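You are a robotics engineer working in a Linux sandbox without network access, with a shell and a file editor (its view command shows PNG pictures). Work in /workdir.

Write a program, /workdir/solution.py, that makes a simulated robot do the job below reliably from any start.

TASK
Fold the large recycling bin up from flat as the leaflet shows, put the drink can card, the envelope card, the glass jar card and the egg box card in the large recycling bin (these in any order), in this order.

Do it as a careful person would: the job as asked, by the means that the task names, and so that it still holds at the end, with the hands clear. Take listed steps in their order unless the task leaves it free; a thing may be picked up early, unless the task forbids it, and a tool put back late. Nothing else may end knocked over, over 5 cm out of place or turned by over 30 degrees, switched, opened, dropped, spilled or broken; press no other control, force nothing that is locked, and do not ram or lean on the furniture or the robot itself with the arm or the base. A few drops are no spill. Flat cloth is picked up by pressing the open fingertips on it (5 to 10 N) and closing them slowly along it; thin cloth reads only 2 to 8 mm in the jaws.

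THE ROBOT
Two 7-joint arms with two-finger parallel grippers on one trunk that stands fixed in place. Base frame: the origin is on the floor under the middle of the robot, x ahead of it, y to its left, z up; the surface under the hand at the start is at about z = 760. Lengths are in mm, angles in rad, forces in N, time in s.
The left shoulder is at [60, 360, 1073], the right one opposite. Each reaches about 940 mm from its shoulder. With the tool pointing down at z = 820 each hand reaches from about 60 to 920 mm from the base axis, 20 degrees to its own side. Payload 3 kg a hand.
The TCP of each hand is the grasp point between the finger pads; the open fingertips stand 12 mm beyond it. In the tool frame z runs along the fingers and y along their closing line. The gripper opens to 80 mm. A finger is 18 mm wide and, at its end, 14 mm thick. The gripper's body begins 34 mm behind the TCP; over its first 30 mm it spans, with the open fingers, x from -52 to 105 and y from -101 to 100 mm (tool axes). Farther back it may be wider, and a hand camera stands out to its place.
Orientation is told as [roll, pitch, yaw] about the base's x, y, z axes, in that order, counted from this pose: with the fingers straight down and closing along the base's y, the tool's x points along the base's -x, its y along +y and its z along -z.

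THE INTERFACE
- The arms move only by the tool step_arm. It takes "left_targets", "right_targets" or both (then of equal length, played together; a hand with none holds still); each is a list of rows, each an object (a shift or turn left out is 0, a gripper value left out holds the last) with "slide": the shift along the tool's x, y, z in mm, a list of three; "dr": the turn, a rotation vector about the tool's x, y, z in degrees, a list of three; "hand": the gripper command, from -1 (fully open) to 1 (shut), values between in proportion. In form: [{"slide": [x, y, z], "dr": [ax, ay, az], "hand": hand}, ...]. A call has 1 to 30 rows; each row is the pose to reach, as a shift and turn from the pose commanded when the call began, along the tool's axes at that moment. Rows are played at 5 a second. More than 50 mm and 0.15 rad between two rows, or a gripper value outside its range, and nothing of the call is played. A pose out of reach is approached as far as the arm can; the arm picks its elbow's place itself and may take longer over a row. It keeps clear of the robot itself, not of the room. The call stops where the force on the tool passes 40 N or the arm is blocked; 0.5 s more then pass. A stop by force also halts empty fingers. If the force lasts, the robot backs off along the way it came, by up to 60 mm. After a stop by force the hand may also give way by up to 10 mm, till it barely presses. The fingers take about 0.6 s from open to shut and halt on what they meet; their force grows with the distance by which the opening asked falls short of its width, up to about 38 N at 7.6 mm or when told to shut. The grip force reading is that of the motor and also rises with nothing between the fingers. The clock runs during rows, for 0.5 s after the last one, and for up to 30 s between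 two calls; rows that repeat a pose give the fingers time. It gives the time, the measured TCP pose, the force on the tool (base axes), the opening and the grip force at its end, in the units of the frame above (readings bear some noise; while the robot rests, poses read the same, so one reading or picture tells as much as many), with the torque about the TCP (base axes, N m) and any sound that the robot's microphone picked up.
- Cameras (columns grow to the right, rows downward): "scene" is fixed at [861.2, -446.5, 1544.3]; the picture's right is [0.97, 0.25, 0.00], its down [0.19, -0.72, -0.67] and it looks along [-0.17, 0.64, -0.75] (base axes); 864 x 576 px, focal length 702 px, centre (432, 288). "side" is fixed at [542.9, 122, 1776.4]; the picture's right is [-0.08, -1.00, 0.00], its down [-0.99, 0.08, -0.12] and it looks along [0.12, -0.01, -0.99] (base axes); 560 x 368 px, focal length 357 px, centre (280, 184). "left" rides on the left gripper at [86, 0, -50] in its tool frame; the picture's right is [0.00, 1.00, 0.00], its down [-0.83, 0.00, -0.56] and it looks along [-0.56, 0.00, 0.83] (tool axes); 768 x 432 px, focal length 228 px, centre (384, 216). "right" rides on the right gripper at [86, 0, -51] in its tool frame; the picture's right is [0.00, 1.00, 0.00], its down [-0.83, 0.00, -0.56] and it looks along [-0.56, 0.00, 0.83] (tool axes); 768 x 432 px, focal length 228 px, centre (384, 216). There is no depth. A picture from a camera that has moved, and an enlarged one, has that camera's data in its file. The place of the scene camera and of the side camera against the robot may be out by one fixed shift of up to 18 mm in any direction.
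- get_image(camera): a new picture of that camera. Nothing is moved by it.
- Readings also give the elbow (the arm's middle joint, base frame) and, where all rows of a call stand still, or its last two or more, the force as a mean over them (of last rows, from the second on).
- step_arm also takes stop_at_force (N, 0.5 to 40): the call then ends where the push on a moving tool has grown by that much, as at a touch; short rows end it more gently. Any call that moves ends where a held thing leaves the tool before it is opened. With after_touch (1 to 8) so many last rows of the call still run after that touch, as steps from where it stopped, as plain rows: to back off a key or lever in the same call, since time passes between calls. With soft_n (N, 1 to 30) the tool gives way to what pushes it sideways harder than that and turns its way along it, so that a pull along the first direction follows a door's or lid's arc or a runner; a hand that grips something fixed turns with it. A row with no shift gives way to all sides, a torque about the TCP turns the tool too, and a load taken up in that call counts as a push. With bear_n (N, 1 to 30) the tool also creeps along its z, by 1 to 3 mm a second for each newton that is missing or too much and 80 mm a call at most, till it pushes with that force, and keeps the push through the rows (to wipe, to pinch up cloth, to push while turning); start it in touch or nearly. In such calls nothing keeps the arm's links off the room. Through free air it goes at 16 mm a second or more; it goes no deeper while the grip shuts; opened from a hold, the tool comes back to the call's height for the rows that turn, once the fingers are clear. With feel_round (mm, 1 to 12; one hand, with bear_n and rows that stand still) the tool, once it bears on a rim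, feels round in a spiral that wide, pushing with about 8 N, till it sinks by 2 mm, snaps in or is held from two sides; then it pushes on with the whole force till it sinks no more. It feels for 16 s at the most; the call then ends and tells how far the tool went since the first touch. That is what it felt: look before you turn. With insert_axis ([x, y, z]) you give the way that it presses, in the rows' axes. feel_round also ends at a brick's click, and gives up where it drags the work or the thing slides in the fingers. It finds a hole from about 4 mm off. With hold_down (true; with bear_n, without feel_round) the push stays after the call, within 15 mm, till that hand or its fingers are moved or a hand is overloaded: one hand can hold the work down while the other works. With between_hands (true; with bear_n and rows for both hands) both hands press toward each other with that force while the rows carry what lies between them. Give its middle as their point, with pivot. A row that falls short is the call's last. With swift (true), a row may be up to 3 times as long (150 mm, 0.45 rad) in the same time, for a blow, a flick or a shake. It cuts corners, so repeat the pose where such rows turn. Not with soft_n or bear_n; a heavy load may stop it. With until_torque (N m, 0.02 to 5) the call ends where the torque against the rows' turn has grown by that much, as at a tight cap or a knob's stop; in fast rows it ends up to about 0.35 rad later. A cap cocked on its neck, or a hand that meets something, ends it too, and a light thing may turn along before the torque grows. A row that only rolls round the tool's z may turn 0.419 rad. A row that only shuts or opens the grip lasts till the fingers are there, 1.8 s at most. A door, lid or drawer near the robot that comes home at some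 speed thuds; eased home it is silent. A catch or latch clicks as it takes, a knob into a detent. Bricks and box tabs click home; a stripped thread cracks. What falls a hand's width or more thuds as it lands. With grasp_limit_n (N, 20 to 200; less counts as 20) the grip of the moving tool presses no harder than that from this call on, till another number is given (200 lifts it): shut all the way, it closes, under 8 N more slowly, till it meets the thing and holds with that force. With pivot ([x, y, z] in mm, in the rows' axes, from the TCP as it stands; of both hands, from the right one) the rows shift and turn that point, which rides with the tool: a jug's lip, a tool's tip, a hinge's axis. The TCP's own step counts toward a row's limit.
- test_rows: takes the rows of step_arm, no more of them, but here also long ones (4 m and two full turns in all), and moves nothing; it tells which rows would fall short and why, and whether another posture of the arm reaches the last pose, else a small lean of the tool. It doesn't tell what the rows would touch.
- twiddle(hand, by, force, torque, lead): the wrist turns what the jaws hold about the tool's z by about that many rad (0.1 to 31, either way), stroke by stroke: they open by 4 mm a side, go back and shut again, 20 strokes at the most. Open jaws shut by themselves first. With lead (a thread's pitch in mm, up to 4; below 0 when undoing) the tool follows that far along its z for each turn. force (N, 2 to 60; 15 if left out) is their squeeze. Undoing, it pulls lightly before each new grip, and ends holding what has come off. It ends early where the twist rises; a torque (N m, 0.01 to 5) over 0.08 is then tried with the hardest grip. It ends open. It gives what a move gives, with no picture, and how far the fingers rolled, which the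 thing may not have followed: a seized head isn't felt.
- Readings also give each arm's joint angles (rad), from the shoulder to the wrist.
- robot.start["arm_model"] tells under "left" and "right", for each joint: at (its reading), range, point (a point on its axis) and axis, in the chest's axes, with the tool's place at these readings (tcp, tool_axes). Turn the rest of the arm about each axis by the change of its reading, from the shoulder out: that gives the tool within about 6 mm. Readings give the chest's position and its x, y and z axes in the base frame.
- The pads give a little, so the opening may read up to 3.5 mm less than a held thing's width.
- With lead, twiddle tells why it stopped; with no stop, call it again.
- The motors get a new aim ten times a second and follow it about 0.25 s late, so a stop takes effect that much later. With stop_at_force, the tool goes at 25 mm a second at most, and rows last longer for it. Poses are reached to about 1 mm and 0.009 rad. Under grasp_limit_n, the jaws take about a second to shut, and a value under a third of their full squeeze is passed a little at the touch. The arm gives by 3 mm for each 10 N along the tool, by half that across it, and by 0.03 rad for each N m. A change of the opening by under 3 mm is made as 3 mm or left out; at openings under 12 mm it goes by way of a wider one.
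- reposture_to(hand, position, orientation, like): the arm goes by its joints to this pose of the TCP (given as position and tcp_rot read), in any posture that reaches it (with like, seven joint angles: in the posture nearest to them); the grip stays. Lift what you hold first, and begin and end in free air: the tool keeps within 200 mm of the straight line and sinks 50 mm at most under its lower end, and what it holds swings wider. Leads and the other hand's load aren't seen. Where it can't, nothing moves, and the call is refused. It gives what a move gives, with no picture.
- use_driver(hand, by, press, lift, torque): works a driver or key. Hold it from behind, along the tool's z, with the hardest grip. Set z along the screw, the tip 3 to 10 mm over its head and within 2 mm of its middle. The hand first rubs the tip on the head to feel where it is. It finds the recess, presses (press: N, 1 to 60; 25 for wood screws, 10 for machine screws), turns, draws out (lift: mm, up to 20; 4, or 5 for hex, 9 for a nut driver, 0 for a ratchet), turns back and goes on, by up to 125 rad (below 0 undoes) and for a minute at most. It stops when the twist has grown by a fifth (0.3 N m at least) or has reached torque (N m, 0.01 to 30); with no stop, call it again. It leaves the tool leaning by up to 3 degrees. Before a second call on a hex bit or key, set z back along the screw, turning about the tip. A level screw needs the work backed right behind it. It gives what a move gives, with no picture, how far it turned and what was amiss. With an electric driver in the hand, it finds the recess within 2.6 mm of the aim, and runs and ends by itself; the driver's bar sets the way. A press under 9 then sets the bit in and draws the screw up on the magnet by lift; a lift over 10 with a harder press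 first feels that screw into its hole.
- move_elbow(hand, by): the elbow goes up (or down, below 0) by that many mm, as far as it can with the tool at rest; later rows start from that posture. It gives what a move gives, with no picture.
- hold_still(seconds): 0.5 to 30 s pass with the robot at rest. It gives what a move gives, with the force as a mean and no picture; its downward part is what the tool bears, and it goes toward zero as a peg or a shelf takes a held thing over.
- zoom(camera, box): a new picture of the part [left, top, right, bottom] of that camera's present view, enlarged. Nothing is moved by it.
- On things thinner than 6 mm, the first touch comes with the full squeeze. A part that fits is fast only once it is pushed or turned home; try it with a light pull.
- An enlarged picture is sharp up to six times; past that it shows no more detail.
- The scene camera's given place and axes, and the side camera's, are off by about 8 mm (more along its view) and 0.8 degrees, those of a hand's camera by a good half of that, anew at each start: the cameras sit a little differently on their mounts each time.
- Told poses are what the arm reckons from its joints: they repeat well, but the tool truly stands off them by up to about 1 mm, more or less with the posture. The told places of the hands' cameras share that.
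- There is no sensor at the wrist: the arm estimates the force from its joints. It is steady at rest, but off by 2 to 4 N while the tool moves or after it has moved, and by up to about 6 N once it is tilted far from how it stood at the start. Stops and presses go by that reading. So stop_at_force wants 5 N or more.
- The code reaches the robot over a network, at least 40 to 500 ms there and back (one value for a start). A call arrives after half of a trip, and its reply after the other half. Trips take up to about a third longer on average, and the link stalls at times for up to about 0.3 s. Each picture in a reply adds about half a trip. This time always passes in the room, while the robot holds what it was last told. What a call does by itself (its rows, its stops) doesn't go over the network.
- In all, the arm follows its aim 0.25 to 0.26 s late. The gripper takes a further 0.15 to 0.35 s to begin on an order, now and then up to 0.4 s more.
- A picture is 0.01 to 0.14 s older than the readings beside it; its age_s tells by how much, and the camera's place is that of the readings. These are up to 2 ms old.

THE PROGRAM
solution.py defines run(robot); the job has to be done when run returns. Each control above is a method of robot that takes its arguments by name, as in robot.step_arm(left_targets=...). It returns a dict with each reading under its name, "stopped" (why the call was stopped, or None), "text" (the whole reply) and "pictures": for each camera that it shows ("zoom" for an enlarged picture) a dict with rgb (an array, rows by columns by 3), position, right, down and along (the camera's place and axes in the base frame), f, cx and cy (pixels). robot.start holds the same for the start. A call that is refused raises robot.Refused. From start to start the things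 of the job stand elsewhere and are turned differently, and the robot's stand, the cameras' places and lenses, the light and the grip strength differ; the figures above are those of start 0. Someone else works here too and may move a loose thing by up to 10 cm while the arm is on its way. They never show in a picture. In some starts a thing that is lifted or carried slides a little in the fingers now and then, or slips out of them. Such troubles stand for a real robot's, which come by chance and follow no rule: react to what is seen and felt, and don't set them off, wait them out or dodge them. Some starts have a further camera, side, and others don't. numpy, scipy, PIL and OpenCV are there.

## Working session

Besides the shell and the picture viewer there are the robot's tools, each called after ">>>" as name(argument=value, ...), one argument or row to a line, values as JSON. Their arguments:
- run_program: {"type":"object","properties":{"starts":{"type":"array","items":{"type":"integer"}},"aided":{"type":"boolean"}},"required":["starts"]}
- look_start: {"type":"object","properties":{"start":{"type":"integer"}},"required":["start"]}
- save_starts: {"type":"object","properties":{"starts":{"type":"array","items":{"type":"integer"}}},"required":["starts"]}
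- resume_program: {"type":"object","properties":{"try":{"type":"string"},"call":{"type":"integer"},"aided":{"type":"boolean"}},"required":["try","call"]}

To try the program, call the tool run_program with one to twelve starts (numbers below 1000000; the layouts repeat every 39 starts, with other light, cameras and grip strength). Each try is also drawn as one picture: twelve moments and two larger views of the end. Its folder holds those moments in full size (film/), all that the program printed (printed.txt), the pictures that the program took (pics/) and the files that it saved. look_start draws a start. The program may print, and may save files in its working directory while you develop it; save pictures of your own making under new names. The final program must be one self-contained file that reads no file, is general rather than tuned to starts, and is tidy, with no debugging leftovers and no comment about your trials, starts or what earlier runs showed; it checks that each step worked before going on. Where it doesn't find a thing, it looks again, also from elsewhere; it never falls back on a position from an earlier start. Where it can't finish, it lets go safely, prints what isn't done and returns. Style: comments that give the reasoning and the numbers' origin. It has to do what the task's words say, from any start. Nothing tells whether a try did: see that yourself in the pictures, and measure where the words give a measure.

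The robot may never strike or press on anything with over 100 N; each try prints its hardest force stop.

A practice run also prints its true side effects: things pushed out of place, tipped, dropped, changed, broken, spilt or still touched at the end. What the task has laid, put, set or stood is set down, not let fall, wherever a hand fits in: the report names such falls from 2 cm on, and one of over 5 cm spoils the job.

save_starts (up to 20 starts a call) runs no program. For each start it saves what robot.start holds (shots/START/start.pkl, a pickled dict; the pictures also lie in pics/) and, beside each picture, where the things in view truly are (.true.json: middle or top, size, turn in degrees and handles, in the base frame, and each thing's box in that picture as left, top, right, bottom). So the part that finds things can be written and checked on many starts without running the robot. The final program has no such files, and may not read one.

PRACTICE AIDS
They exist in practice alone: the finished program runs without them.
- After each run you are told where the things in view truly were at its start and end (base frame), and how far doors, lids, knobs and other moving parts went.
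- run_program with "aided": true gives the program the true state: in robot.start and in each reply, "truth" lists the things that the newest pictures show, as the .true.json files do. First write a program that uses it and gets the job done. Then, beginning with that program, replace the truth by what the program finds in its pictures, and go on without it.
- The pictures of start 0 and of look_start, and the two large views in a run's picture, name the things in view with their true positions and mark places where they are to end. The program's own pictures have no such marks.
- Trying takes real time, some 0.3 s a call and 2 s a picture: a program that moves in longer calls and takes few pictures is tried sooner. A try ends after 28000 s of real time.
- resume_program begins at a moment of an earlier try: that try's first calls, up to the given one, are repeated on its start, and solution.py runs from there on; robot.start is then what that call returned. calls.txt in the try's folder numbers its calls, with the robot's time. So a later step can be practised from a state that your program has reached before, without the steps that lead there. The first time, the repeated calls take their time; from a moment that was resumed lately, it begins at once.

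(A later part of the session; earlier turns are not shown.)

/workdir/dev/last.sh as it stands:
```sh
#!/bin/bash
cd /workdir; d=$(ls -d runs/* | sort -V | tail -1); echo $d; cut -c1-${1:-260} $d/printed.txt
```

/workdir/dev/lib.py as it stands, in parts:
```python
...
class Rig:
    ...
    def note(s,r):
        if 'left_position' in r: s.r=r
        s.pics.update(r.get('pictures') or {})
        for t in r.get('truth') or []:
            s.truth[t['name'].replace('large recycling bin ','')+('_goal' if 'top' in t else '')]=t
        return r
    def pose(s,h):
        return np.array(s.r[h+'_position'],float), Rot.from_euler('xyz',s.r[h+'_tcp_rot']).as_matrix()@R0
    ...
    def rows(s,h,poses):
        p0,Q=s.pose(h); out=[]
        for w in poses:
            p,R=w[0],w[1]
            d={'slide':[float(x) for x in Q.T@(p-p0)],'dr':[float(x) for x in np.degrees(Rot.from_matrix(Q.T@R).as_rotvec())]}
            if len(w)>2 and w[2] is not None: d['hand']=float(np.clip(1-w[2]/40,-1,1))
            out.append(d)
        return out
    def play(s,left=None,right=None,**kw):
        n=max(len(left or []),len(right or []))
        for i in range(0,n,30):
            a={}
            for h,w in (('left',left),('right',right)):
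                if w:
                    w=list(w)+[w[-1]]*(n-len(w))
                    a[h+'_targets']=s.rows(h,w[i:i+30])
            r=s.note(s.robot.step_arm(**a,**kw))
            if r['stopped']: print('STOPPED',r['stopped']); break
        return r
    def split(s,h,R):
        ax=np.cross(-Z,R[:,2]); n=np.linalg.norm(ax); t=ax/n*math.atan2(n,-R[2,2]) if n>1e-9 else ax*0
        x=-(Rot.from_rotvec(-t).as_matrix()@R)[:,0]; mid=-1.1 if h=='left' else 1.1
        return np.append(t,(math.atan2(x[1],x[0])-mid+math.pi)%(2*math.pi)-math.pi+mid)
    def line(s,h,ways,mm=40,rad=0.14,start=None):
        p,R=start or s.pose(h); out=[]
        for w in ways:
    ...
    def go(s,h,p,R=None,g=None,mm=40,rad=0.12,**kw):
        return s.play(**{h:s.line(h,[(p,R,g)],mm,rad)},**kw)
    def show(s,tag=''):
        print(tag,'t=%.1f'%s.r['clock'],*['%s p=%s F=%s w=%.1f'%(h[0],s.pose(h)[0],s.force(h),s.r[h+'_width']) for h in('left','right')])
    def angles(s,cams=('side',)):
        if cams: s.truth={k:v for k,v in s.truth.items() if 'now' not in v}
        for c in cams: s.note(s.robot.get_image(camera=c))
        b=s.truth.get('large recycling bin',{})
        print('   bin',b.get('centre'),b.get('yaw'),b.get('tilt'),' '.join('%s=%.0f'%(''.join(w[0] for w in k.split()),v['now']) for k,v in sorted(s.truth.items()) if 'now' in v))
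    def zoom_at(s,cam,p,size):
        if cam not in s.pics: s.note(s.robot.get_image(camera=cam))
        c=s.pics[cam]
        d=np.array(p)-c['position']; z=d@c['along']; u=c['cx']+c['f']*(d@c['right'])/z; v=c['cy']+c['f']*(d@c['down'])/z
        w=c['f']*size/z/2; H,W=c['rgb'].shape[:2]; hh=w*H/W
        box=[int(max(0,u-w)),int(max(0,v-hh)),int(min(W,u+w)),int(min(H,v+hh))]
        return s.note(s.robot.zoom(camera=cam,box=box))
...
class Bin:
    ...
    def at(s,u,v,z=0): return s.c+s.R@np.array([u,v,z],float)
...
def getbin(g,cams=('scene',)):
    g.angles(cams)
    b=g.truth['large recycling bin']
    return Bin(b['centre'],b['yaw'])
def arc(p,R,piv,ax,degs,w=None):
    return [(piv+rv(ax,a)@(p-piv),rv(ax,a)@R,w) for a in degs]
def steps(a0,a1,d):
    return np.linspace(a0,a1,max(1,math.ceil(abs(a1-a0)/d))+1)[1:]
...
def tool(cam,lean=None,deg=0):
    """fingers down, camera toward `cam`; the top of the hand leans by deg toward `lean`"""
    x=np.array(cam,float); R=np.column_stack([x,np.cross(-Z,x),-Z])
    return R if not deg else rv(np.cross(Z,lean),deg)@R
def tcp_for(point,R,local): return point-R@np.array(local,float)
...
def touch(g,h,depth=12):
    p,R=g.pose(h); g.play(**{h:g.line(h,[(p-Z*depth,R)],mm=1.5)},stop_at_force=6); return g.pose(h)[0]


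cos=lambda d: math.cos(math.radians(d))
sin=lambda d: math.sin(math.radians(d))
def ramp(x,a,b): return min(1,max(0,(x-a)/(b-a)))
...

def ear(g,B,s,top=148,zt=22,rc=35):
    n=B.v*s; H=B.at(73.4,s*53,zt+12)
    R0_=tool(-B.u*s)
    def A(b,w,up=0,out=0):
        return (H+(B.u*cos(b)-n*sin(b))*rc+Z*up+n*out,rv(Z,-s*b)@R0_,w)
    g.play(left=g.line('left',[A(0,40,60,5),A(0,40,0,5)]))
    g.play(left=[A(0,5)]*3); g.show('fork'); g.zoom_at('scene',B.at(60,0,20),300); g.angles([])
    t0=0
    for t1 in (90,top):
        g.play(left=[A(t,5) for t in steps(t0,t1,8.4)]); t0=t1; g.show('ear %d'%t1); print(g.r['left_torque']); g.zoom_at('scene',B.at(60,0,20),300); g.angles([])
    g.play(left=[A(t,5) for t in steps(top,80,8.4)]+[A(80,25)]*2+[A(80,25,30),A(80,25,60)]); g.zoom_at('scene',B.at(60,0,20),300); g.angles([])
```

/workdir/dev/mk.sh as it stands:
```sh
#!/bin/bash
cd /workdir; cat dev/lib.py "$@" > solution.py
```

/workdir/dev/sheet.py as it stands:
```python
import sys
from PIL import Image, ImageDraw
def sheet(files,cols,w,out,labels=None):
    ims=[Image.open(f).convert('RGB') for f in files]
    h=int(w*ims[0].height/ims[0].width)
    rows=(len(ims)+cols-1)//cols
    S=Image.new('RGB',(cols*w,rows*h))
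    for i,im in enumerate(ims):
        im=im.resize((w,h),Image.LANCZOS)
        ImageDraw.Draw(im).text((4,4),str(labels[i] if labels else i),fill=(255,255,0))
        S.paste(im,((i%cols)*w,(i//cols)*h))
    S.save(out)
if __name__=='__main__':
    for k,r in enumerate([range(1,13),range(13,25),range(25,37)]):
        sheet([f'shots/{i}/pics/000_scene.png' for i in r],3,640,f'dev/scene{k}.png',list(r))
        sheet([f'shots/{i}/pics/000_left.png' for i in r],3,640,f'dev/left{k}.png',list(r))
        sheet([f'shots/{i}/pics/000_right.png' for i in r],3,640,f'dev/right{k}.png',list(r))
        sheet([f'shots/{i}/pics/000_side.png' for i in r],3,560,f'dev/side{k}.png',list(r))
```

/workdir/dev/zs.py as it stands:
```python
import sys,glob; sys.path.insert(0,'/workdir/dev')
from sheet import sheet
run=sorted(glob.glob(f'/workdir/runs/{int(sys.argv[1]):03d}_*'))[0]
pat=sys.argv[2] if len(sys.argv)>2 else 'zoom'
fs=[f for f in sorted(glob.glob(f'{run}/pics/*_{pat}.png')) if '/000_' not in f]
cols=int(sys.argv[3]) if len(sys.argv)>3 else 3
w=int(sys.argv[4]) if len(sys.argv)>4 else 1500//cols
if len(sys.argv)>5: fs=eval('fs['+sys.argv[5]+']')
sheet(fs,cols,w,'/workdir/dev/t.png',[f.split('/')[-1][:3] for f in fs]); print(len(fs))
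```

```bash
cd /workdir; python3 - <<'E'
s=open('dev/lib.py').read()
s=s.replace('top=148,zt','top=144,zt')
a=s.index("    def play(s,left"); b=s.index("    def split(s,h")
s=s[:a]+'''    def play(s,left=None,right=None,**kw):
        n=max(len(left or []),len(right or [])); i=0
        while i<n:
            a={}
            for h,w in (('left',left),('right',right)):
                if w:
                    w=list(w)+[w[-1]]*(n-len(w))
                    a[h+'_targets']=s.rows(h,w[i:i+30])
            r=s.note(s.robot.step_arm(**a,**kw))
            if r['stopped']:
                if 'as much as was asked' not in r['stopped']: print('STOPPED',r['stopped'][:90])
                if 'held thing left' in r['stopped']:
                    i+=int(r['stopped'].split()[3])-1; continue
                break
            i+=30
        return r
'''+s[b:]
s+='''
def endwall(g,B,v=24,w=40,dbg=True):
    n=B.u; O=B.at(75.8,v,1)
    R=tool(B.v,-n,2); sg=np.sign(R[:,1]@n); lead=np.array([0,-sg*(w/2+14),12])
    P=lambda d,z: (tcp_for(O+n*d+Z*z,R,lead),R,w)
    def look(tag):
        if dbg: g.show(tag); g.zoom_at('scene',B.at(70,0,40),300); g.angles([])
    g.play(left=g.line('left',[P(125,100),P(125,3)]))
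    p=touch(g,'left'); z0=(p+R@lead)[2]-761+0.2; g.show('touch %.2f'%z0)
    def A(t): return P(59.3+(55-ramp(t,0,45))*cos(t),z0+53*sin(t)-8*ramp(t,50,80))
    def C(a,c,r=43):
        return P(56.9*cos(a)+4.8*cos(a+c/2)+r*cos(a+c)+sin(a+c),56.9*sin(a)+4.8*sin(a+c/2)+r*sin(a+c)-cos(a+c))
    g.play(left=g.line('left',[A(0)],mm=3)+[A(0)]+[A(t) for t in (2,4,7,10,14,18)]+[A(t) for t in steps(18,80,8)]); look('inner 80')
    def path(k): return [C(a,np.interp(a,(0,20,45,75,90),(80,76,75,80,90))) for a in k]
    g.play(left=path(steps(0,50,6))); look('a50')
    g.play(left=path(steps(50,75,5))); look('a75')
    g.play(left=path(steps(75,90,4))); look('a90')
    V=tool(B.v)
    Q=lambda ui,uo,z: (B.at((ui+uo)/2,v,z+12),V,uo-ui)
    g.play(left=g.line('left',[Q(45,81,52),Q(47,79,44)],mm=5)); look('z44')
    g.play(left=g.line('left',[Q(47,79,22)],mm=5)); look('z22')
    g.play(left=[Q(ui,78,22) for ui in (52,57,62,66)]); look('w12')
    g.play(left=[(B.at(73.4,v,34),V,0)]*3); look('shut'); print(g.r['text'][-600:])
    g.play(left=[(B.at(73.4,v,34),V,30)]*3+g.line('left',[(B.at(73.4,v,110),V,30)])); look('open')
'''
open('dev/lib.py','w').write(s)
E
cat > dev/e12.py <<'E'
def run(robot):
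    g=Rig(robot)
    for s in (1,-1):
        B=getbin(g)
        ear(g,B,s)
    B=getbin(g)
    endwall(g,B)
    p,R=g.pose('left'); g.go('left',p+np.array([0,200,100])); g.zoom_at('scene',B.at(0,0,20),400); g.angles(['side'])
E
sed -i "s/g.show('ear %d'%t1); print(g.r\['left_torque'\]); g.zoom_at('scene',B.at(60,0,20),300); g.angles(\[\])/g.show('ear %d'%t1)/; s/g.show('fork'); g.zoom_at('scene',B.at(60,0,20),300); g.angles(\[\])/g.show('fork')/; s/A(80,25,60)\]); g.zoom_at('scene',B.at(60,0,20),300); g.angles(\[\])/A(80,25,60)])/" dev/lib.py
dev/mk.sh dev/e12.py
```

```text
(no output)
```

>>> resume_program(
  try="021_start17",
  call=16,
  aided=true,
)

```text
start 17: the program ran to its end; ended at 92 s after 36 calls; force stops 2, the hardest at 48 N; side effects: big bin left inner is still touched; picture: runs/023_start17/film.png
truly, at the start (base frame, mm): large recycling bin middle [634.0, 206.0, 761.0], turned 89.0 degrees; drink can card middle [639.0, -148.0, 786.0], turned -113.0 degrees; large recycling bin top [630.0, 206.0, 762.0], turned 89.0 degrees; envelope card middle [603.0, -233.0, 786.0], turned -113.0 degrees; glass jar card middle [681.0, -191.0, 786.0], turned -113.0 degrees; egg box card middle [645.0, -276.0, 786.0], turned -113.0 degrees; large recycling bin back wall middle [554.0, 208.0, 761.0], turned to -0.0 degrees (shut 90.0, open 0.0); large recycling bin left back ear middle [554.0, 113.0, 761.0], turned to 0.0 degrees (shut 90.0, open 0.0); large recycling bin left outer wall middle [631.0, 102.0, 761.0], turned to 0.0 degrees (shut 90.0, open 0.0); large recycling bin left wall top middle [631.0, 71.0, 761.0], turned to -0.0 degrees (shut 90.0, open 0.0); large recycling bin front wall middle [714.0, 204.0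, 761.0], turned to -0.0 degrees (shut 90.0, open 0.0); large recycling bin right back ear middle [559.0, 304.0, 761.0], turned to -0.0 degrees (shut 90.0, open 0.0); large recycling bin left front ear middle [709.0, 109.0, 761.0], turned to -0.0 degrees (shut 90.0, open 0.0); large recycling bin right outer wall middle [637.0, 311.0, 761.0], turned to 0.0 degrees (shut 90.0, open 0.0); large recycling bin left inner wall middle [630.0, 41.0, 761.0], turned to -0.0 degrees (shut 90.0, open 0.0); glue tube card middle [663.0, -234.0, 786.0], turned -113.0 degrees
truly, at the end (base frame, mm): large recycling bin middle [622.0, 233.0, 761.0], turned 92.0 degrees; drink can card middle [639.0, -148.0, 786.0], turned -113.0 degrees; large recycling bin top [618.0, 233.0, 762.0], turned 92.0 degrees; envelope card middle [603.0, -233.0, 786.0], turned -113.0 degrees; glass jar card middle [681.0, -191.0, 786.0], turned -113.0 degrees; egg box card middle [645.0, -276.0, 786.0], turned -113.0 degrees; large recycling bin left inner wall middle [627.0, 68.0, 761.0], turned to 0.2 degrees (shut 90.0, open 0.0); large recycling bin left wall top middle [626.0, 98.0, 761.0], turned to -0.0 degrees (shut 90.0, open 0.0); large recycling bin left outer wall middle [625.0, 129.0, 761.0], turned to -0.2 degrees (shut 90.0, open 0.0); large recycling bin left front ear middle [682.0, 139.0, 787.0], turned to -1.8 degrees (shut 90.0, open 0.0); large recycling bin left back ear middle [567.0, 136.0, 787.0], turned to -2.0 degrees (shut 90.0, open 0.0); light bulb card middle [784.0, 85.0, 762.0], turned -57.0 degrees; large recycling bin front wall middle [679.0, 235.0, 789.0], turned to 76.6 degrees (shut 90.0, open 0.0); apple core card middle [793.0, -50.0, 762.0], turned -83.0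 degrees; large recycling bin back wall middle [564.0, 231.0, 789.0], turned to 76.8 degrees (shut 90.0, open 0.0); bottle card middle [828.0, 15.0, 762.0], turned -120.0 degrees
truly, parts that move: large recycling bin back wall turns from 90 (shut) to 0 (open) degrees: -0 at the start, -0 to 92.1 on the way, 76.8 at the end; large recycling bin left back ear turns from 90 (shut) to 0 (open) degrees: 0 at the start, -2.1 to 0 on the way, -2 at the end; large recycling bin left outer wall turns from 90 (shut) to 0 (open) degrees: 0 at the start, -15.7 to 5.6 on the way, -0.2 at the end; large recycling bin left wall top turns from 90 (shut) to 0 (open) degrees: -0 at the start, -1 to 4.5 on the way, -0 at the end; large recycling bin front wall turns from 90 (shut) to 0 (open) degrees: -0 at the start, -0 to 86.3 on the way, 76.6 at the end; large recycling bin right back ear turns from 90 (shut) to 0 (open) degrees: -0 at the start, -2.1 to 140.8 on the way, 71.6 at the end; large recycling bin left front ear turns from 90 (shut) to 0 (open) degrees: -0 at the start, -1.8 to -0 on the way, -1.8 at the end; large recycling bin right outer wall turns from 90 (shut) to 0 (open) degrees: 0 at the start, -0.4 to 10.9 on the way, 0.6 at the end
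low=6 lwt=2 rbe=72 rfe=72 riw=114 row=11 rwt=10
a75 t=78.8 l p=[617.1 291.8 851.7] F=[-0.4 -0.4  0.1] w=40.0 r p=[634.8  52.1 775.7] F=[-1.9  0.4 25.6] w=76.2
   bin [639.0, 207.0, 761.0] 88.0 0 fw=77 lbe=-2 lfe=-2 liw=1 low=-0 lwt=-1 rbe=72 rfe=72 riw=57 row=-0 rwt=-0
a90 t=80.5 l p=[617.5 270.5 836.1] F=[ 0.  -1.1  0.5] w=40.0 r p=[634.8  52.1 775.7] F=[-1.6  0.9 25. ] w=76.2
   bin [639.0, 207.0, 761.0] 88.0 0 bw=77 fw=77 lbe=-2 lfe=-2 liw=1 low=-0 lwt=-1 rbe=72 rfe=72 riw=57 row=-0 rwt=-0
z44 t=82.4 l p=[622.2 271.4 825.3] F=[ 5.5  0.9 15.4] w=32.2 r p=[634.8  52.1 775.7] F=[-1.7  0.4 25.5] w=76.2
   bin [639.0, 207.0, 761.0] 88.0 0 bw=82 fw=77 lbe=-2 lfe=-2 liw=1 low=-1 lwt=-1 rbe=75 rfe=72 riw=57 row=0 rwt=-0
STOPPED stopped in row 6 (left hand): the force on the tool passed its limit at 48 N (the readings
z22 t=84.3 l p=[624.6 272.2 818.3] F=[0.8 0.4 0.4] w=31.8 r p=[635.5  52.6 776.1] F=[-0.3 -0.6  2.6] w=76.2
   bin [632.0, 209.0, 761.0] 90.0 0 bw=86 fw=77 lbe=-2 lfe=-2 liw=0 low=-0 lwt=0 rbe=72 rfe=72 riw=57 row=1 rwt=0
w12 t=86.0 l p=[622.5 278.  809. ] F=[ 2.7 -0.7 26.7] w=11.8 r p=[635.2  52.  775.9] F=[-0.3 -1.7  3.1] w=75.8
   bin [627.0, 208.0, 761.0] 92.0 0 bw=92 fw=77 lbe=-2 lfe=-2 liw=1 low=-1 lwt=0 rbe=76 rfe=72 riw=57 row=0 rwt=1
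STOPPED stopped in row 2 (left hand): the force on the tool passed its limit at 47 N (the readings
shut t=87.3 l p=[621.8 278.4 804.8] F=[ 0.  -3.3  1.6] w=21.1 r p=[635.   53.8 776.2] F=[0.4 2.6 1.8] w=75.8
   bin [624.0, 218.0, 761.0] 91.0 0 bw=92 fw=77 lbe=-2 lfe=-2 liw=0 low=-0 lwt=0 rbe=92 rfe=72 riw=57 row=1 rwt=0
262, 1.565]
right_force: [0.4, 2.6, 1.8]
right_torque: [0.07, 0.09, -0.03]
right_width: 75.8
right_gripper_force: 0.1
right_joint angles: [0.258, 0.899, 0.379, 1.634, -0.129, 0.52, -0.974]
right_elbow: [338.0, -255.0, 1210.2]
left joints allow a turn about the tool's z of: [4.363, -2.618]
chest position: [-0.1, 0.2, 1073.0]
chest axes: [[1.0, 0.0, 0.0001], [0.0, 1.0, -0.0001], [-0.0001, 0.0001, 1.0]]
stops so far: 2, the hardest at 48 N
stopped in row 2 (left hand): the force on the tool passed its limit at 47 N (the readings are from after the stop); the commanded pose is now the measured one
open t=89.2 l p=[616.6 281.6 867.4] F=[ 0.3 -3.  -3. ] w=29.6 r p=[635.5  54.3 778.9] F=[0.  3.4 6.9] w=76.2
   bin [623.0, 222.0, 811.0] 91.0 8 bw=90 fw=77 lbe=-2 lfe=-2 liw=6 low=-16 lwt=4 rbe=72 rfe=72 riw=56 row=1 rwt=0
   bin [622.0, 233.0, 761.0] 92.0 0 bw=77 fw=77 lbe=-2 lfe=-2 liw=0 low=-0 lwt=-0
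```

```bash
cd /workdir; dev/last.sh 200 | sed -n 8,17p; python3 dev/zs.py 23 zoom 2 600 :4
```

```text
ear 90 t=59.1 l p=[659.5 280.1 793.8] F=[ 0.7 -0.1  0.7] w=4.1 r p=[634.7  52.2 775.7] F=[-2.8 -0.8 24.2] w=76.2
ear 144 t=61.3 l p=[672.8 250.6 793.9] F=[ 0.3  1.5 -0.6] w=5.2 r p=[634.7  52.2 775.7] F=[-2.8 -0.7 24.4] w=76.2
   bin [639.0, 207.0, 761.0] 88.0 0 fw=77 lbe=-2 lfe=-2 liw=1 low=-1 lwt=-0 rbe=72 rfe=72 row=1 rwt=-0
touch 0.02 t=69.1 l p=[623.4 442.  774. ] F=[ 0.2 -0.7 -0.5] w=40.0 r p=[634.8  52.2 775.7] F=[-1.6  0.7 25.3] w=76.2
inner 80 t=73.5 l p=[621.1 385.3 818.3] F=[0.  1.5 1.7] w=40.0 r p=[634.8  52.1 775.7] F=[-1.7  0.7 25.5] w=76.2
   bin [639.0, 207.0, 761.0] 88.0 0 fw=77 lbe=-2 lfe=-2 liw=1 low=-1 lwt=-0 rbe=72 rfe=72 riw=74 row=0 rwt=11
a50 t=76.2 l p=[619.2 329.7 857.6] F=[-0.9  1.   1.1] w=40.0 r p=[634.8  52.1 775.7] F=[-2.   0.5 25.7] w=76.2
   bin [639.0, 206.0, 777.0] 88.0 9 fw=77 lbe=-2 lfe=-2 liw=2 low=6 lwt=2 rbe=72 rfe=72 riw=114 row=11 rwt=10
a75 t=78.8 l p=[617.1 291.8 851.7] F=[-0.4 -0.4  0.1] w=40.0 r p=[634.8  52.1 775.7] F=[-1.9  0.4 25.6] w=76.2
   bin [639.0, 207.0, 761.0] 88.0 0 fw=77 lbe=-2 lfe=-2 liw=1 low=-0 lwt=-1 rbe=72 rfe=72 riw=57 row=-0 rwt=-0
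4
```

View /workdir/dev/t.png

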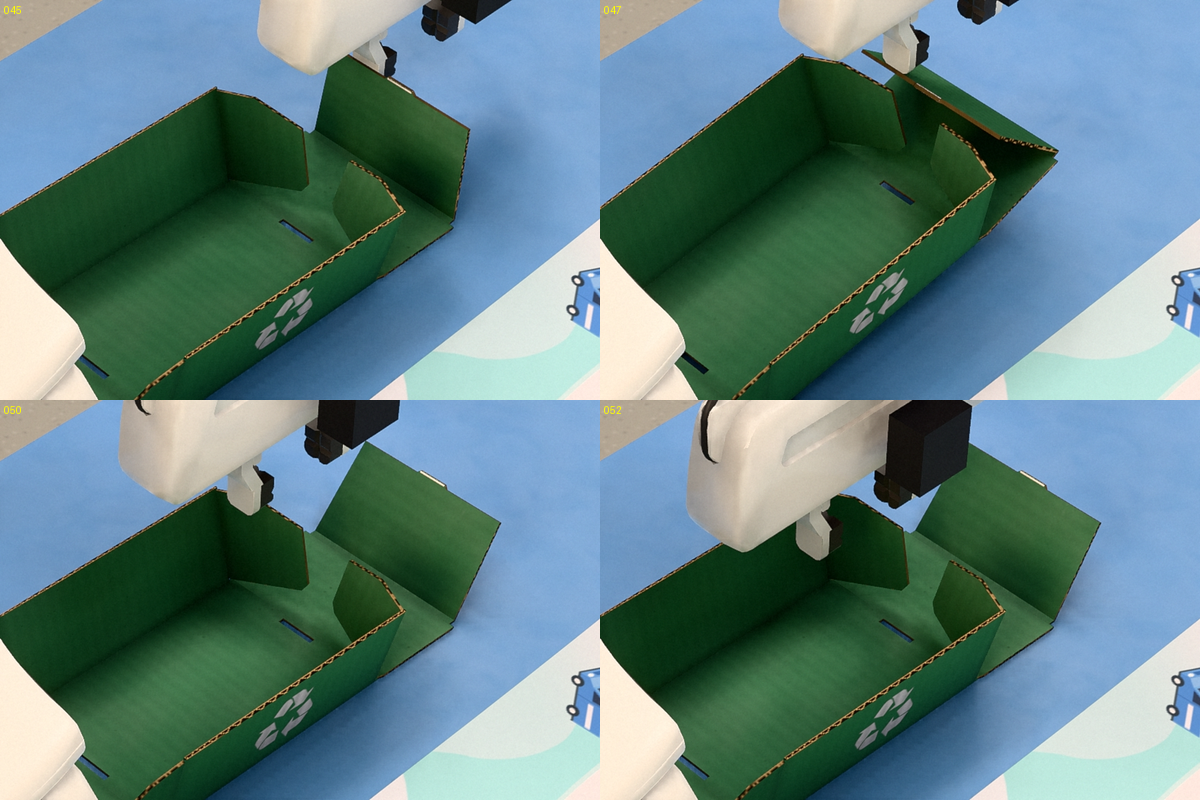

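```bash
cd /workdir; cat >> dev/lib.py <<'E'
def gripwall(g,B,u=-58,tilt=20):
    R=tool(-B.u,-B.u,tilt)
    p,Q=g.pose('right')
    g.play(right=g.line('right',[(np.append(p[:2],865),Q,50),(B.at(u,57,105),R,50),(B.at(u,57,45),R,50)]))
    g.play(right=[(B.at(u,54,45),R,25),(B.at(u,51.5,45),R,0),(B.at(u,51.5,45),R,0)]); g.show('gripwall')
    return B.at(u,51.5,45),R
E
cat > dev/e13.py <<'E'
def run(robot):
    g=Rig(robot); B=getbin(g)
    p,R=g.pose('left'); g.go('left',p+np.array([0,200,100]))
    p,R=gripwall(g,B); B=getbin(g)
    O=B.at(75.8,0,1); a0=0
    for a in (6,12,16,20,25,32,45,60,45,35,20,35,50,60,0):
        g.play(right=[(q+Z*3*(t>0),Q,0) for t in steps(a0,a,5) for q,Q,_ in arc(p,R,O,B.v,[t])]); a0=a
        g.note(robot.get_image(camera='scene'))
        print(a,g.truth['large recycling bin']['tilt'],[g.truth[k]['now'] for k in ('right outer wall','right wall top','right inner wall','back wall','right back ear')])
    g.zoom_at('scene',B.at(0,0,20),400)
E
dev/mk.sh dev/e13.py; grep -n "" runs/023_start17/calls.txt | sed -n 26,33p
```

```text
26:26 59.1 s step_arm
27:27 61.3 s step_arm
28:28 64.9 s step_arm
29:29 65.0 s get_image
30:30 67.5 s step_arm
31:31 69.1 s step_arm
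32:32 73.5 s step_arm
33:33 73.7 s zoom
```

>>> resume_program(
  try="023_start17",
  call=29,
  aided=true,
)

```text
start 17: the program crashed; ended at 74 s after 7 calls; force stops 0; side effects: big bin back is still touched; picture: runs/024_start17/film.png
truly, at the start (base frame, mm): large recycling bin middle [634.0, 206.0, 761.0], turned 89.0 degrees; drink can card middle [639.0, -148.0, 786.0], turned -113.0 degrees; large recycling bin top [630.0, 206.0, 762.0], turned 89.0 degrees; envelope card middle [603.0, -233.0, 786.0], turned -113.0 degrees; glass jar card middle [681.0, -191.0, 786.0], turned -113.0 degrees; egg box card middle [645.0, -276.0, 786.0], turned -113.0 degrees; large recycling bin back wall middle [554.0, 208.0, 761.0], turned to -0.0 degrees (shut 90.0, open 0.0); large recycling bin left back ear middle [554.0, 113.0, 761.0], turned to 0.0 degrees (shut 90.0, open 0.0); large recycling bin left outer wall middle [631.0, 102.0, 761.0], turned to 0.0 degrees (shut 90.0, open 0.0); large recycling bin left wall top middle [631.0, 71.0, 761.0], turned to -0.0 degrees (shut 90.0, open 0.0); large recycling bin front wall middle [714.0, 204.0, 761.0], turned to -0.0 degrees (shut 90.0, open 0.0); large recycling bin right back ear middle [559.0, 304.0, 761.0], turned to -0.0 degrees (shut 90.0, open 0.0); large recycling bin left front ear middle [709.0, 109.0, 761.0], turned to -0.0 degrees (shut 90.0, open 0.0); large recycling bin right outer wall middle [637.0, 311.0, 761.0], turned to 0.0 degrees (shut 90.0, open 0.0); large recycling bin left inner wall middle [630.0, 41.0, 761.0], turned to -0.0 degrees (shut 90.0, open 0.0); glue tube card middle [663.0, -234.0, 786.0], turned -113.0 degrees
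truly, at the end (base frame, mm): large recycling bin middle [638.0, 206.0, 770.0], turned 88.0 degrees; drink can card middle [639.0, -148.0, 786.0], turned -113.0 degrees; large recycling bin top [634.0, 206.0, 772.0], turned 88.0 degrees; envelope card middle [603.0, -233.0, 786.0], turned -113.0 degrees; glass jar card middle [681.0, -191.0, 786.0], turned -113.0 degrees; egg box card middle [645.0, -276.0, 786.0], turned -113.0 degrees; large recycling bin left back ear middle [583.0, 116.0, 807.0], turned to -2.1 degrees (shut 90.0, open 0.0); large recycling bin back wall middle [587.0, 211.0, 800.0], turned to 89.0 degrees (shut 90.0, open 0.0); large recycling bin left outer wall middle [634.0, 102.0, 781.0], turned to 0.1 degrees (shut 90.0, open 0.0); large recycling bin left wall top middle [633.0, 71.0, 784.0], turned to -0.3 degrees (shut 90.0, open 0.0); large recycling bin left front ear middle [693.0, 111.0, 805.0], turned to -1.8 degrees (shut 90.0, open 0.0); large recycling bin front wall middle [696.0, 206.0, 797.0], turned to 76.5 degrees (shut 90.0, open 0.0); large recycling bin left inner wall middle [632.0, 41.0, 787.0], turned to 0.7 degrees (shut 90.0, open 0.0); large recycling bin right back ear middle [611.0, 290.0, 790.0], turned to 71.3 degrees (shut 90.0, open 0.0); large recycling bin right front ear middle [678.0, 287.0, 793.0], turned to 71.8 degrees (shut 90.0, open 0.0); large recycling bin right outer wall middle [642.0, 310.0, 762.0], turned to 4.3 degrees (shut 90.0, open 0.0)
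truly, parts that move: large recycling bin back wall turns from 90 (shut) to 0 (open) degrees: -0 at the start, -0 to 90.1 on the way, 89 at the end; large recycling bin left back ear turns from 90 (shut) to 0 (open) degrees: 0 at the start, -2.1 to 0 on the way, -2.1 at the end; large recycling bin left outer wall turns from 90 (shut) to 0 (open) degrees: 0 at the start, -2 to 0.1 on the way, 0.1 at the end; large recycling bin left wall top turns from 90 (shut) to 0 (open) degrees: -0 at the start, -1 to 0.1 on the way, -0.3 at the end; large recycling bin front wall turns from 90 (shut) to 0 (open) degrees: -0 at the start, -0 to 86.3 on the way, 76.5 at the end; large recycling bin right back ear turns from 90 (shut) to 0 (open) degrees: -0 at the start, -2.1 to 140.8 on the way, 71.3 at the end; large recycling bin left front ear turns from 90 (shut) to 0 (open) degrees: -0 at the start, -1.8 to -0 on the way, -1.8 at the end; large recycling bin right outer wall turns from 90 (shut) to 0 (open) degrees: 0 at the start, 0 to 4.4 on the way, 4.3 at the end
   bin [639.0, 207.0, 761.0] 88.0 0 fw=77 lbe=-2 lfe=-2 liw=1 low=-1 lwt=-0 rbe=72 rfe=72 row=1 rwt=-0
gripwall t=72.1 l p=[661.1 485.7 953.1] F=[-0.6 -0.8 -0.5] w=25.2 r p=[586.  151.1 805.4] F=[-1.   0.2  1.5] w=1.5
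   bin [638.0, 206.0, 761.0] 88.0 0 bw=90 fw=76 lbe=-2 lfe=-2 liw=1 low=0 lwt=-0 rbe=71 rfe=72 row=0
Traceback (most recent call last):
  File "solution.py", line 187, in run
    print(a,g.truth['large recycling bin']['tilt'],[g.truth[k]['now'] for k in ('right outer wall','right wall top','right inner wall','back wall','right back ear')])
                                                    ~~~~~~~^^^
KeyError: 'right wall top'
```

```bash
cd /workdir; cat > dev/e13.py <<'E'
def run(robot):
    g=Rig(robot); B=getbin(g)
    g.go('left',B.at(260,0,170),tool(B.u))
    p,R=gripwall(g,B); B=getbin(g)
    O=B.at(75.8,0,1); a0=0
    for a in (6,12,16,20,25,32,45,60,45,35,20,35,50,60,0):
        g.play(right=[(q+Z*3*(t>0),Q,0) for t in steps(a0,a,5) for q,Q,_ in arc(p,R,O,B.v,[t])]); a0=a
        g.truth={}
        g.note(robot.get_image(camera='left'))
        print(a,g.truth.get('large recycling bin',{}).get('tilt'),[g.truth.get(k,{}).get('now') for k in ('right outer wall','right wall top','right inner wall','back wall','right back ear')])
    g.zoom_at('scene',B.at(0,0,20),400)
E
dev/mk.sh dev/e13.py
```

```text
(no output)
```

>>> resume_program(
  try="023_start17",
  call=29,
  aided=true,
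)

```text
start 17: the program crashed; ended at 81 s after 20 calls; force stops 0; side effects: big bin back is still touched; picture: runs/025_start17/film.png
truly, at the start (base frame, mm): large recycling bin middle [634.0, 206.0, 761.0], turned 89.0 degrees; drink can card middle [639.0, -148.0, 786.0], turned -113.0 degrees; large recycling bin top [630.0, 206.0, 762.0], turned 89.0 degrees; envelope card middle [603.0, -233.0, 786.0], turned -113.0 degrees; glass jar card middle [681.0, -191.0, 786.0], turned -113.0 degrees; egg box card middle [645.0, -276.0, 786.0], turned -113.0 degrees; large recycling bin back wall middle [554.0, 208.0, 761.0], turned to -0.0 degrees (shut 90.0, open 0.0); large recycling bin left back ear middle [554.0, 113.0, 761.0], turned to 0.0 degrees (shut 90.0, open 0.0); large recycling bin left outer wall middle [631.0, 102.0, 761.0], turned to 0.0 degrees (shut 90.0, open 0.0); large recycling bin left wall top middle [631.0, 71.0, 761.0], turned to -0.0 degrees (shut 90.0, open 0.0); large recycling bin front wall middle [714.0, 204.0, 761.0], turned to -0.0 degrees (shut 90.0, open 0.0); large recycling bin right back ear middle [559.0, 304.0, 761.0], turned to -0.0 degrees (shut 90.0, open 0.0); large recycling bin left front ear middle [709.0, 109.0, 761.0], turned to -0.0 degrees (shut 90.0, open 0.0); large recycling bin right outer wall middle [637.0, 311.0, 761.0], turned to 0.0 degrees (shut 90.0, open 0.0); large recycling bin left inner wall middle [630.0, 41.0, 761.0], turned to -0.0 degrees (shut 90.0, open 0.0); glue tube card middle [663.0, -234.0, 786.0], turned -113.0 degrees
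truly, at the end (base frame, mm): large recycling bin middle [639.0, 219.0, 804.0], turned 88.0 degrees; drink can card middle [639.0, -148.0, 786.0], turned -113.0 degrees; large recycling bin top [635.0, 220.0, 805.0], turned 88.0 degrees; envelope card middle [603.0, -233.0, 786.0], turned -113.0 degrees; glass jar card middle [681.0, -191.0, 786.0], turned -113.0 degrees; egg box card middle [645.0, -276.0, 786.0], turned -113.0 degrees; large recycling bin left back ear middle [585.0, 156.0, 879.0], turned to -2.1 degrees (shut 90.0, open 0.0); large recycling bin back wall middle [588.0, 237.0, 829.0], turned to 89.2 degrees (shut 90.0, open 0.0); large recycling bin left outer wall middle [635.0, 132.0, 861.0], turned to 0.2 degrees (shut 90.0, open 0.0); large recycling bin left wall top middle [635.0, 106.0, 878.0], turned to -0.3 degrees (shut 90.0, open 0.0); large recycling bin left front ear middle [695.0, 151.0, 877.0], turned to -1.8 degrees (shut 90.0, open 0.0); large recycling bin front wall middle [697.0, 232.0, 826.0], turned to 76.5 degrees (shut 90.0, open 0.0); large recycling bin left inner wall middle [634.0, 81.0, 894.0], turned to 0.6 degrees (shut 90.0, open 0.0); large recycling bin right back ear middle [613.0, 299.0, 786.0], turned to 83.8 degrees (shut 90.0, open 0.0); large recycling bin right front ear middle [679.0, 302.0, 786.0], turned to 71.5 degrees (shut 90.0, open 0.0); large recycling bin right outer wall middle [642.0, 312.0, 762.0], turned to 32.0 degrees (shut 90.0, open 0.0)
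truly, parts that move: large recycling bin back wall turns from 90 (shut) to 0 (open) degrees: -0 at the start, -0 to 89.9 on the way, 89.2 at the end; large recycling bin left back ear turns from 90 (shut) to 0 (open) degrees: 0 at the start, -2.1 to 0 on the way, -2.1 at the end; large recycling bin left outer wall turns from 90 (shut) to 0 (open) degrees: 0 at the start, -1.1 to 0.2 on the way, 0.2 at the end; large recycling bin left wall top turns from 90 (shut) to 0 (open) degrees: -0 at the start, -0.4 to -0 on the way, -0.3 at the end; large recycling bin front wall turns from 90 (shut) to 0 (open) degrees: -0 at the start, -0 to 77.1 on the way, 76.5 at the end; large recycling bin right back ear turns from 90 (shut) to 0 (open) degrees: -0 at the start, -0 to 83.8 on the way, 83.8 at the end; large recycling bin left front ear turns from 90 (shut) to 0 (open) degrees: -0 at the start, -1.8 to -0 on the way, -1.8 at the end; large recycling bin right outer wall turns from 90 (shut) to 0 (open) degrees: 0 at the start, 0 to 32 on the way, 32 at the end
   bin [639.0, 207.0, 761.0] 88.0 0 fw=77 lbe=-2 lfe=-2 liw=1 low=-1 lwt=-0 rbe=72 rfe=72 row=1 rwt=-0
gripwall t=72.6 l p=[648.8 466.7 929.6] F=[ 0.9 -0.4  0. ] w=25.2 r p=[585.  150.7 805. ] F=[-0.9  0.9  1.5] w=1.5
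   bin [638.0, 207.0, 761.0] 88.0 0 bw=90 fw=76 lbe=-2 lfe=-2 liw=1 low=0 lwt=-0 rbe=71 rfe=72 row=0
6 6 [4.3, None, None, 89.5, 71.4]
12 12 [7.7, None, None, 89.9, 71.4]
16 16 [14.0, None, None, 88.1, 72.1]
20 20 [19.4, None, None, 86.8, 73.1]
25 25 [24.5, None, None, 85.9, 74.5]
32 31 [30.4, None, None, 89.1, 83.3]
45 33 [30.9, None, None, 89.2, 83.7]
Traceback (most recent call last):
  File "solution.py", line 185, in run
    g.play(right=[(q+Z*3*(t>0),Q,0) for t in steps(a0,a,5) for q,Q,_ in arc(p,R,O,B.v,[t])]); a0=a
    ~~~~~~^^^^^^^^^^^^^^^^^^^^^^^^^^^^^^^^^^^^^^^^^^^^^^^^^^^^^^^^^^^^^^^^^^^^^^^^^^^^^^^^^^
  File "solution.py", line 38, in play
    r=s.note(s.robot.step_arm(**a,**kw))
             ~~~~~~~~~~~~~~~~^^^^^^^^^^
Refused: row 1 steps farther than a row can; nothing moved
```

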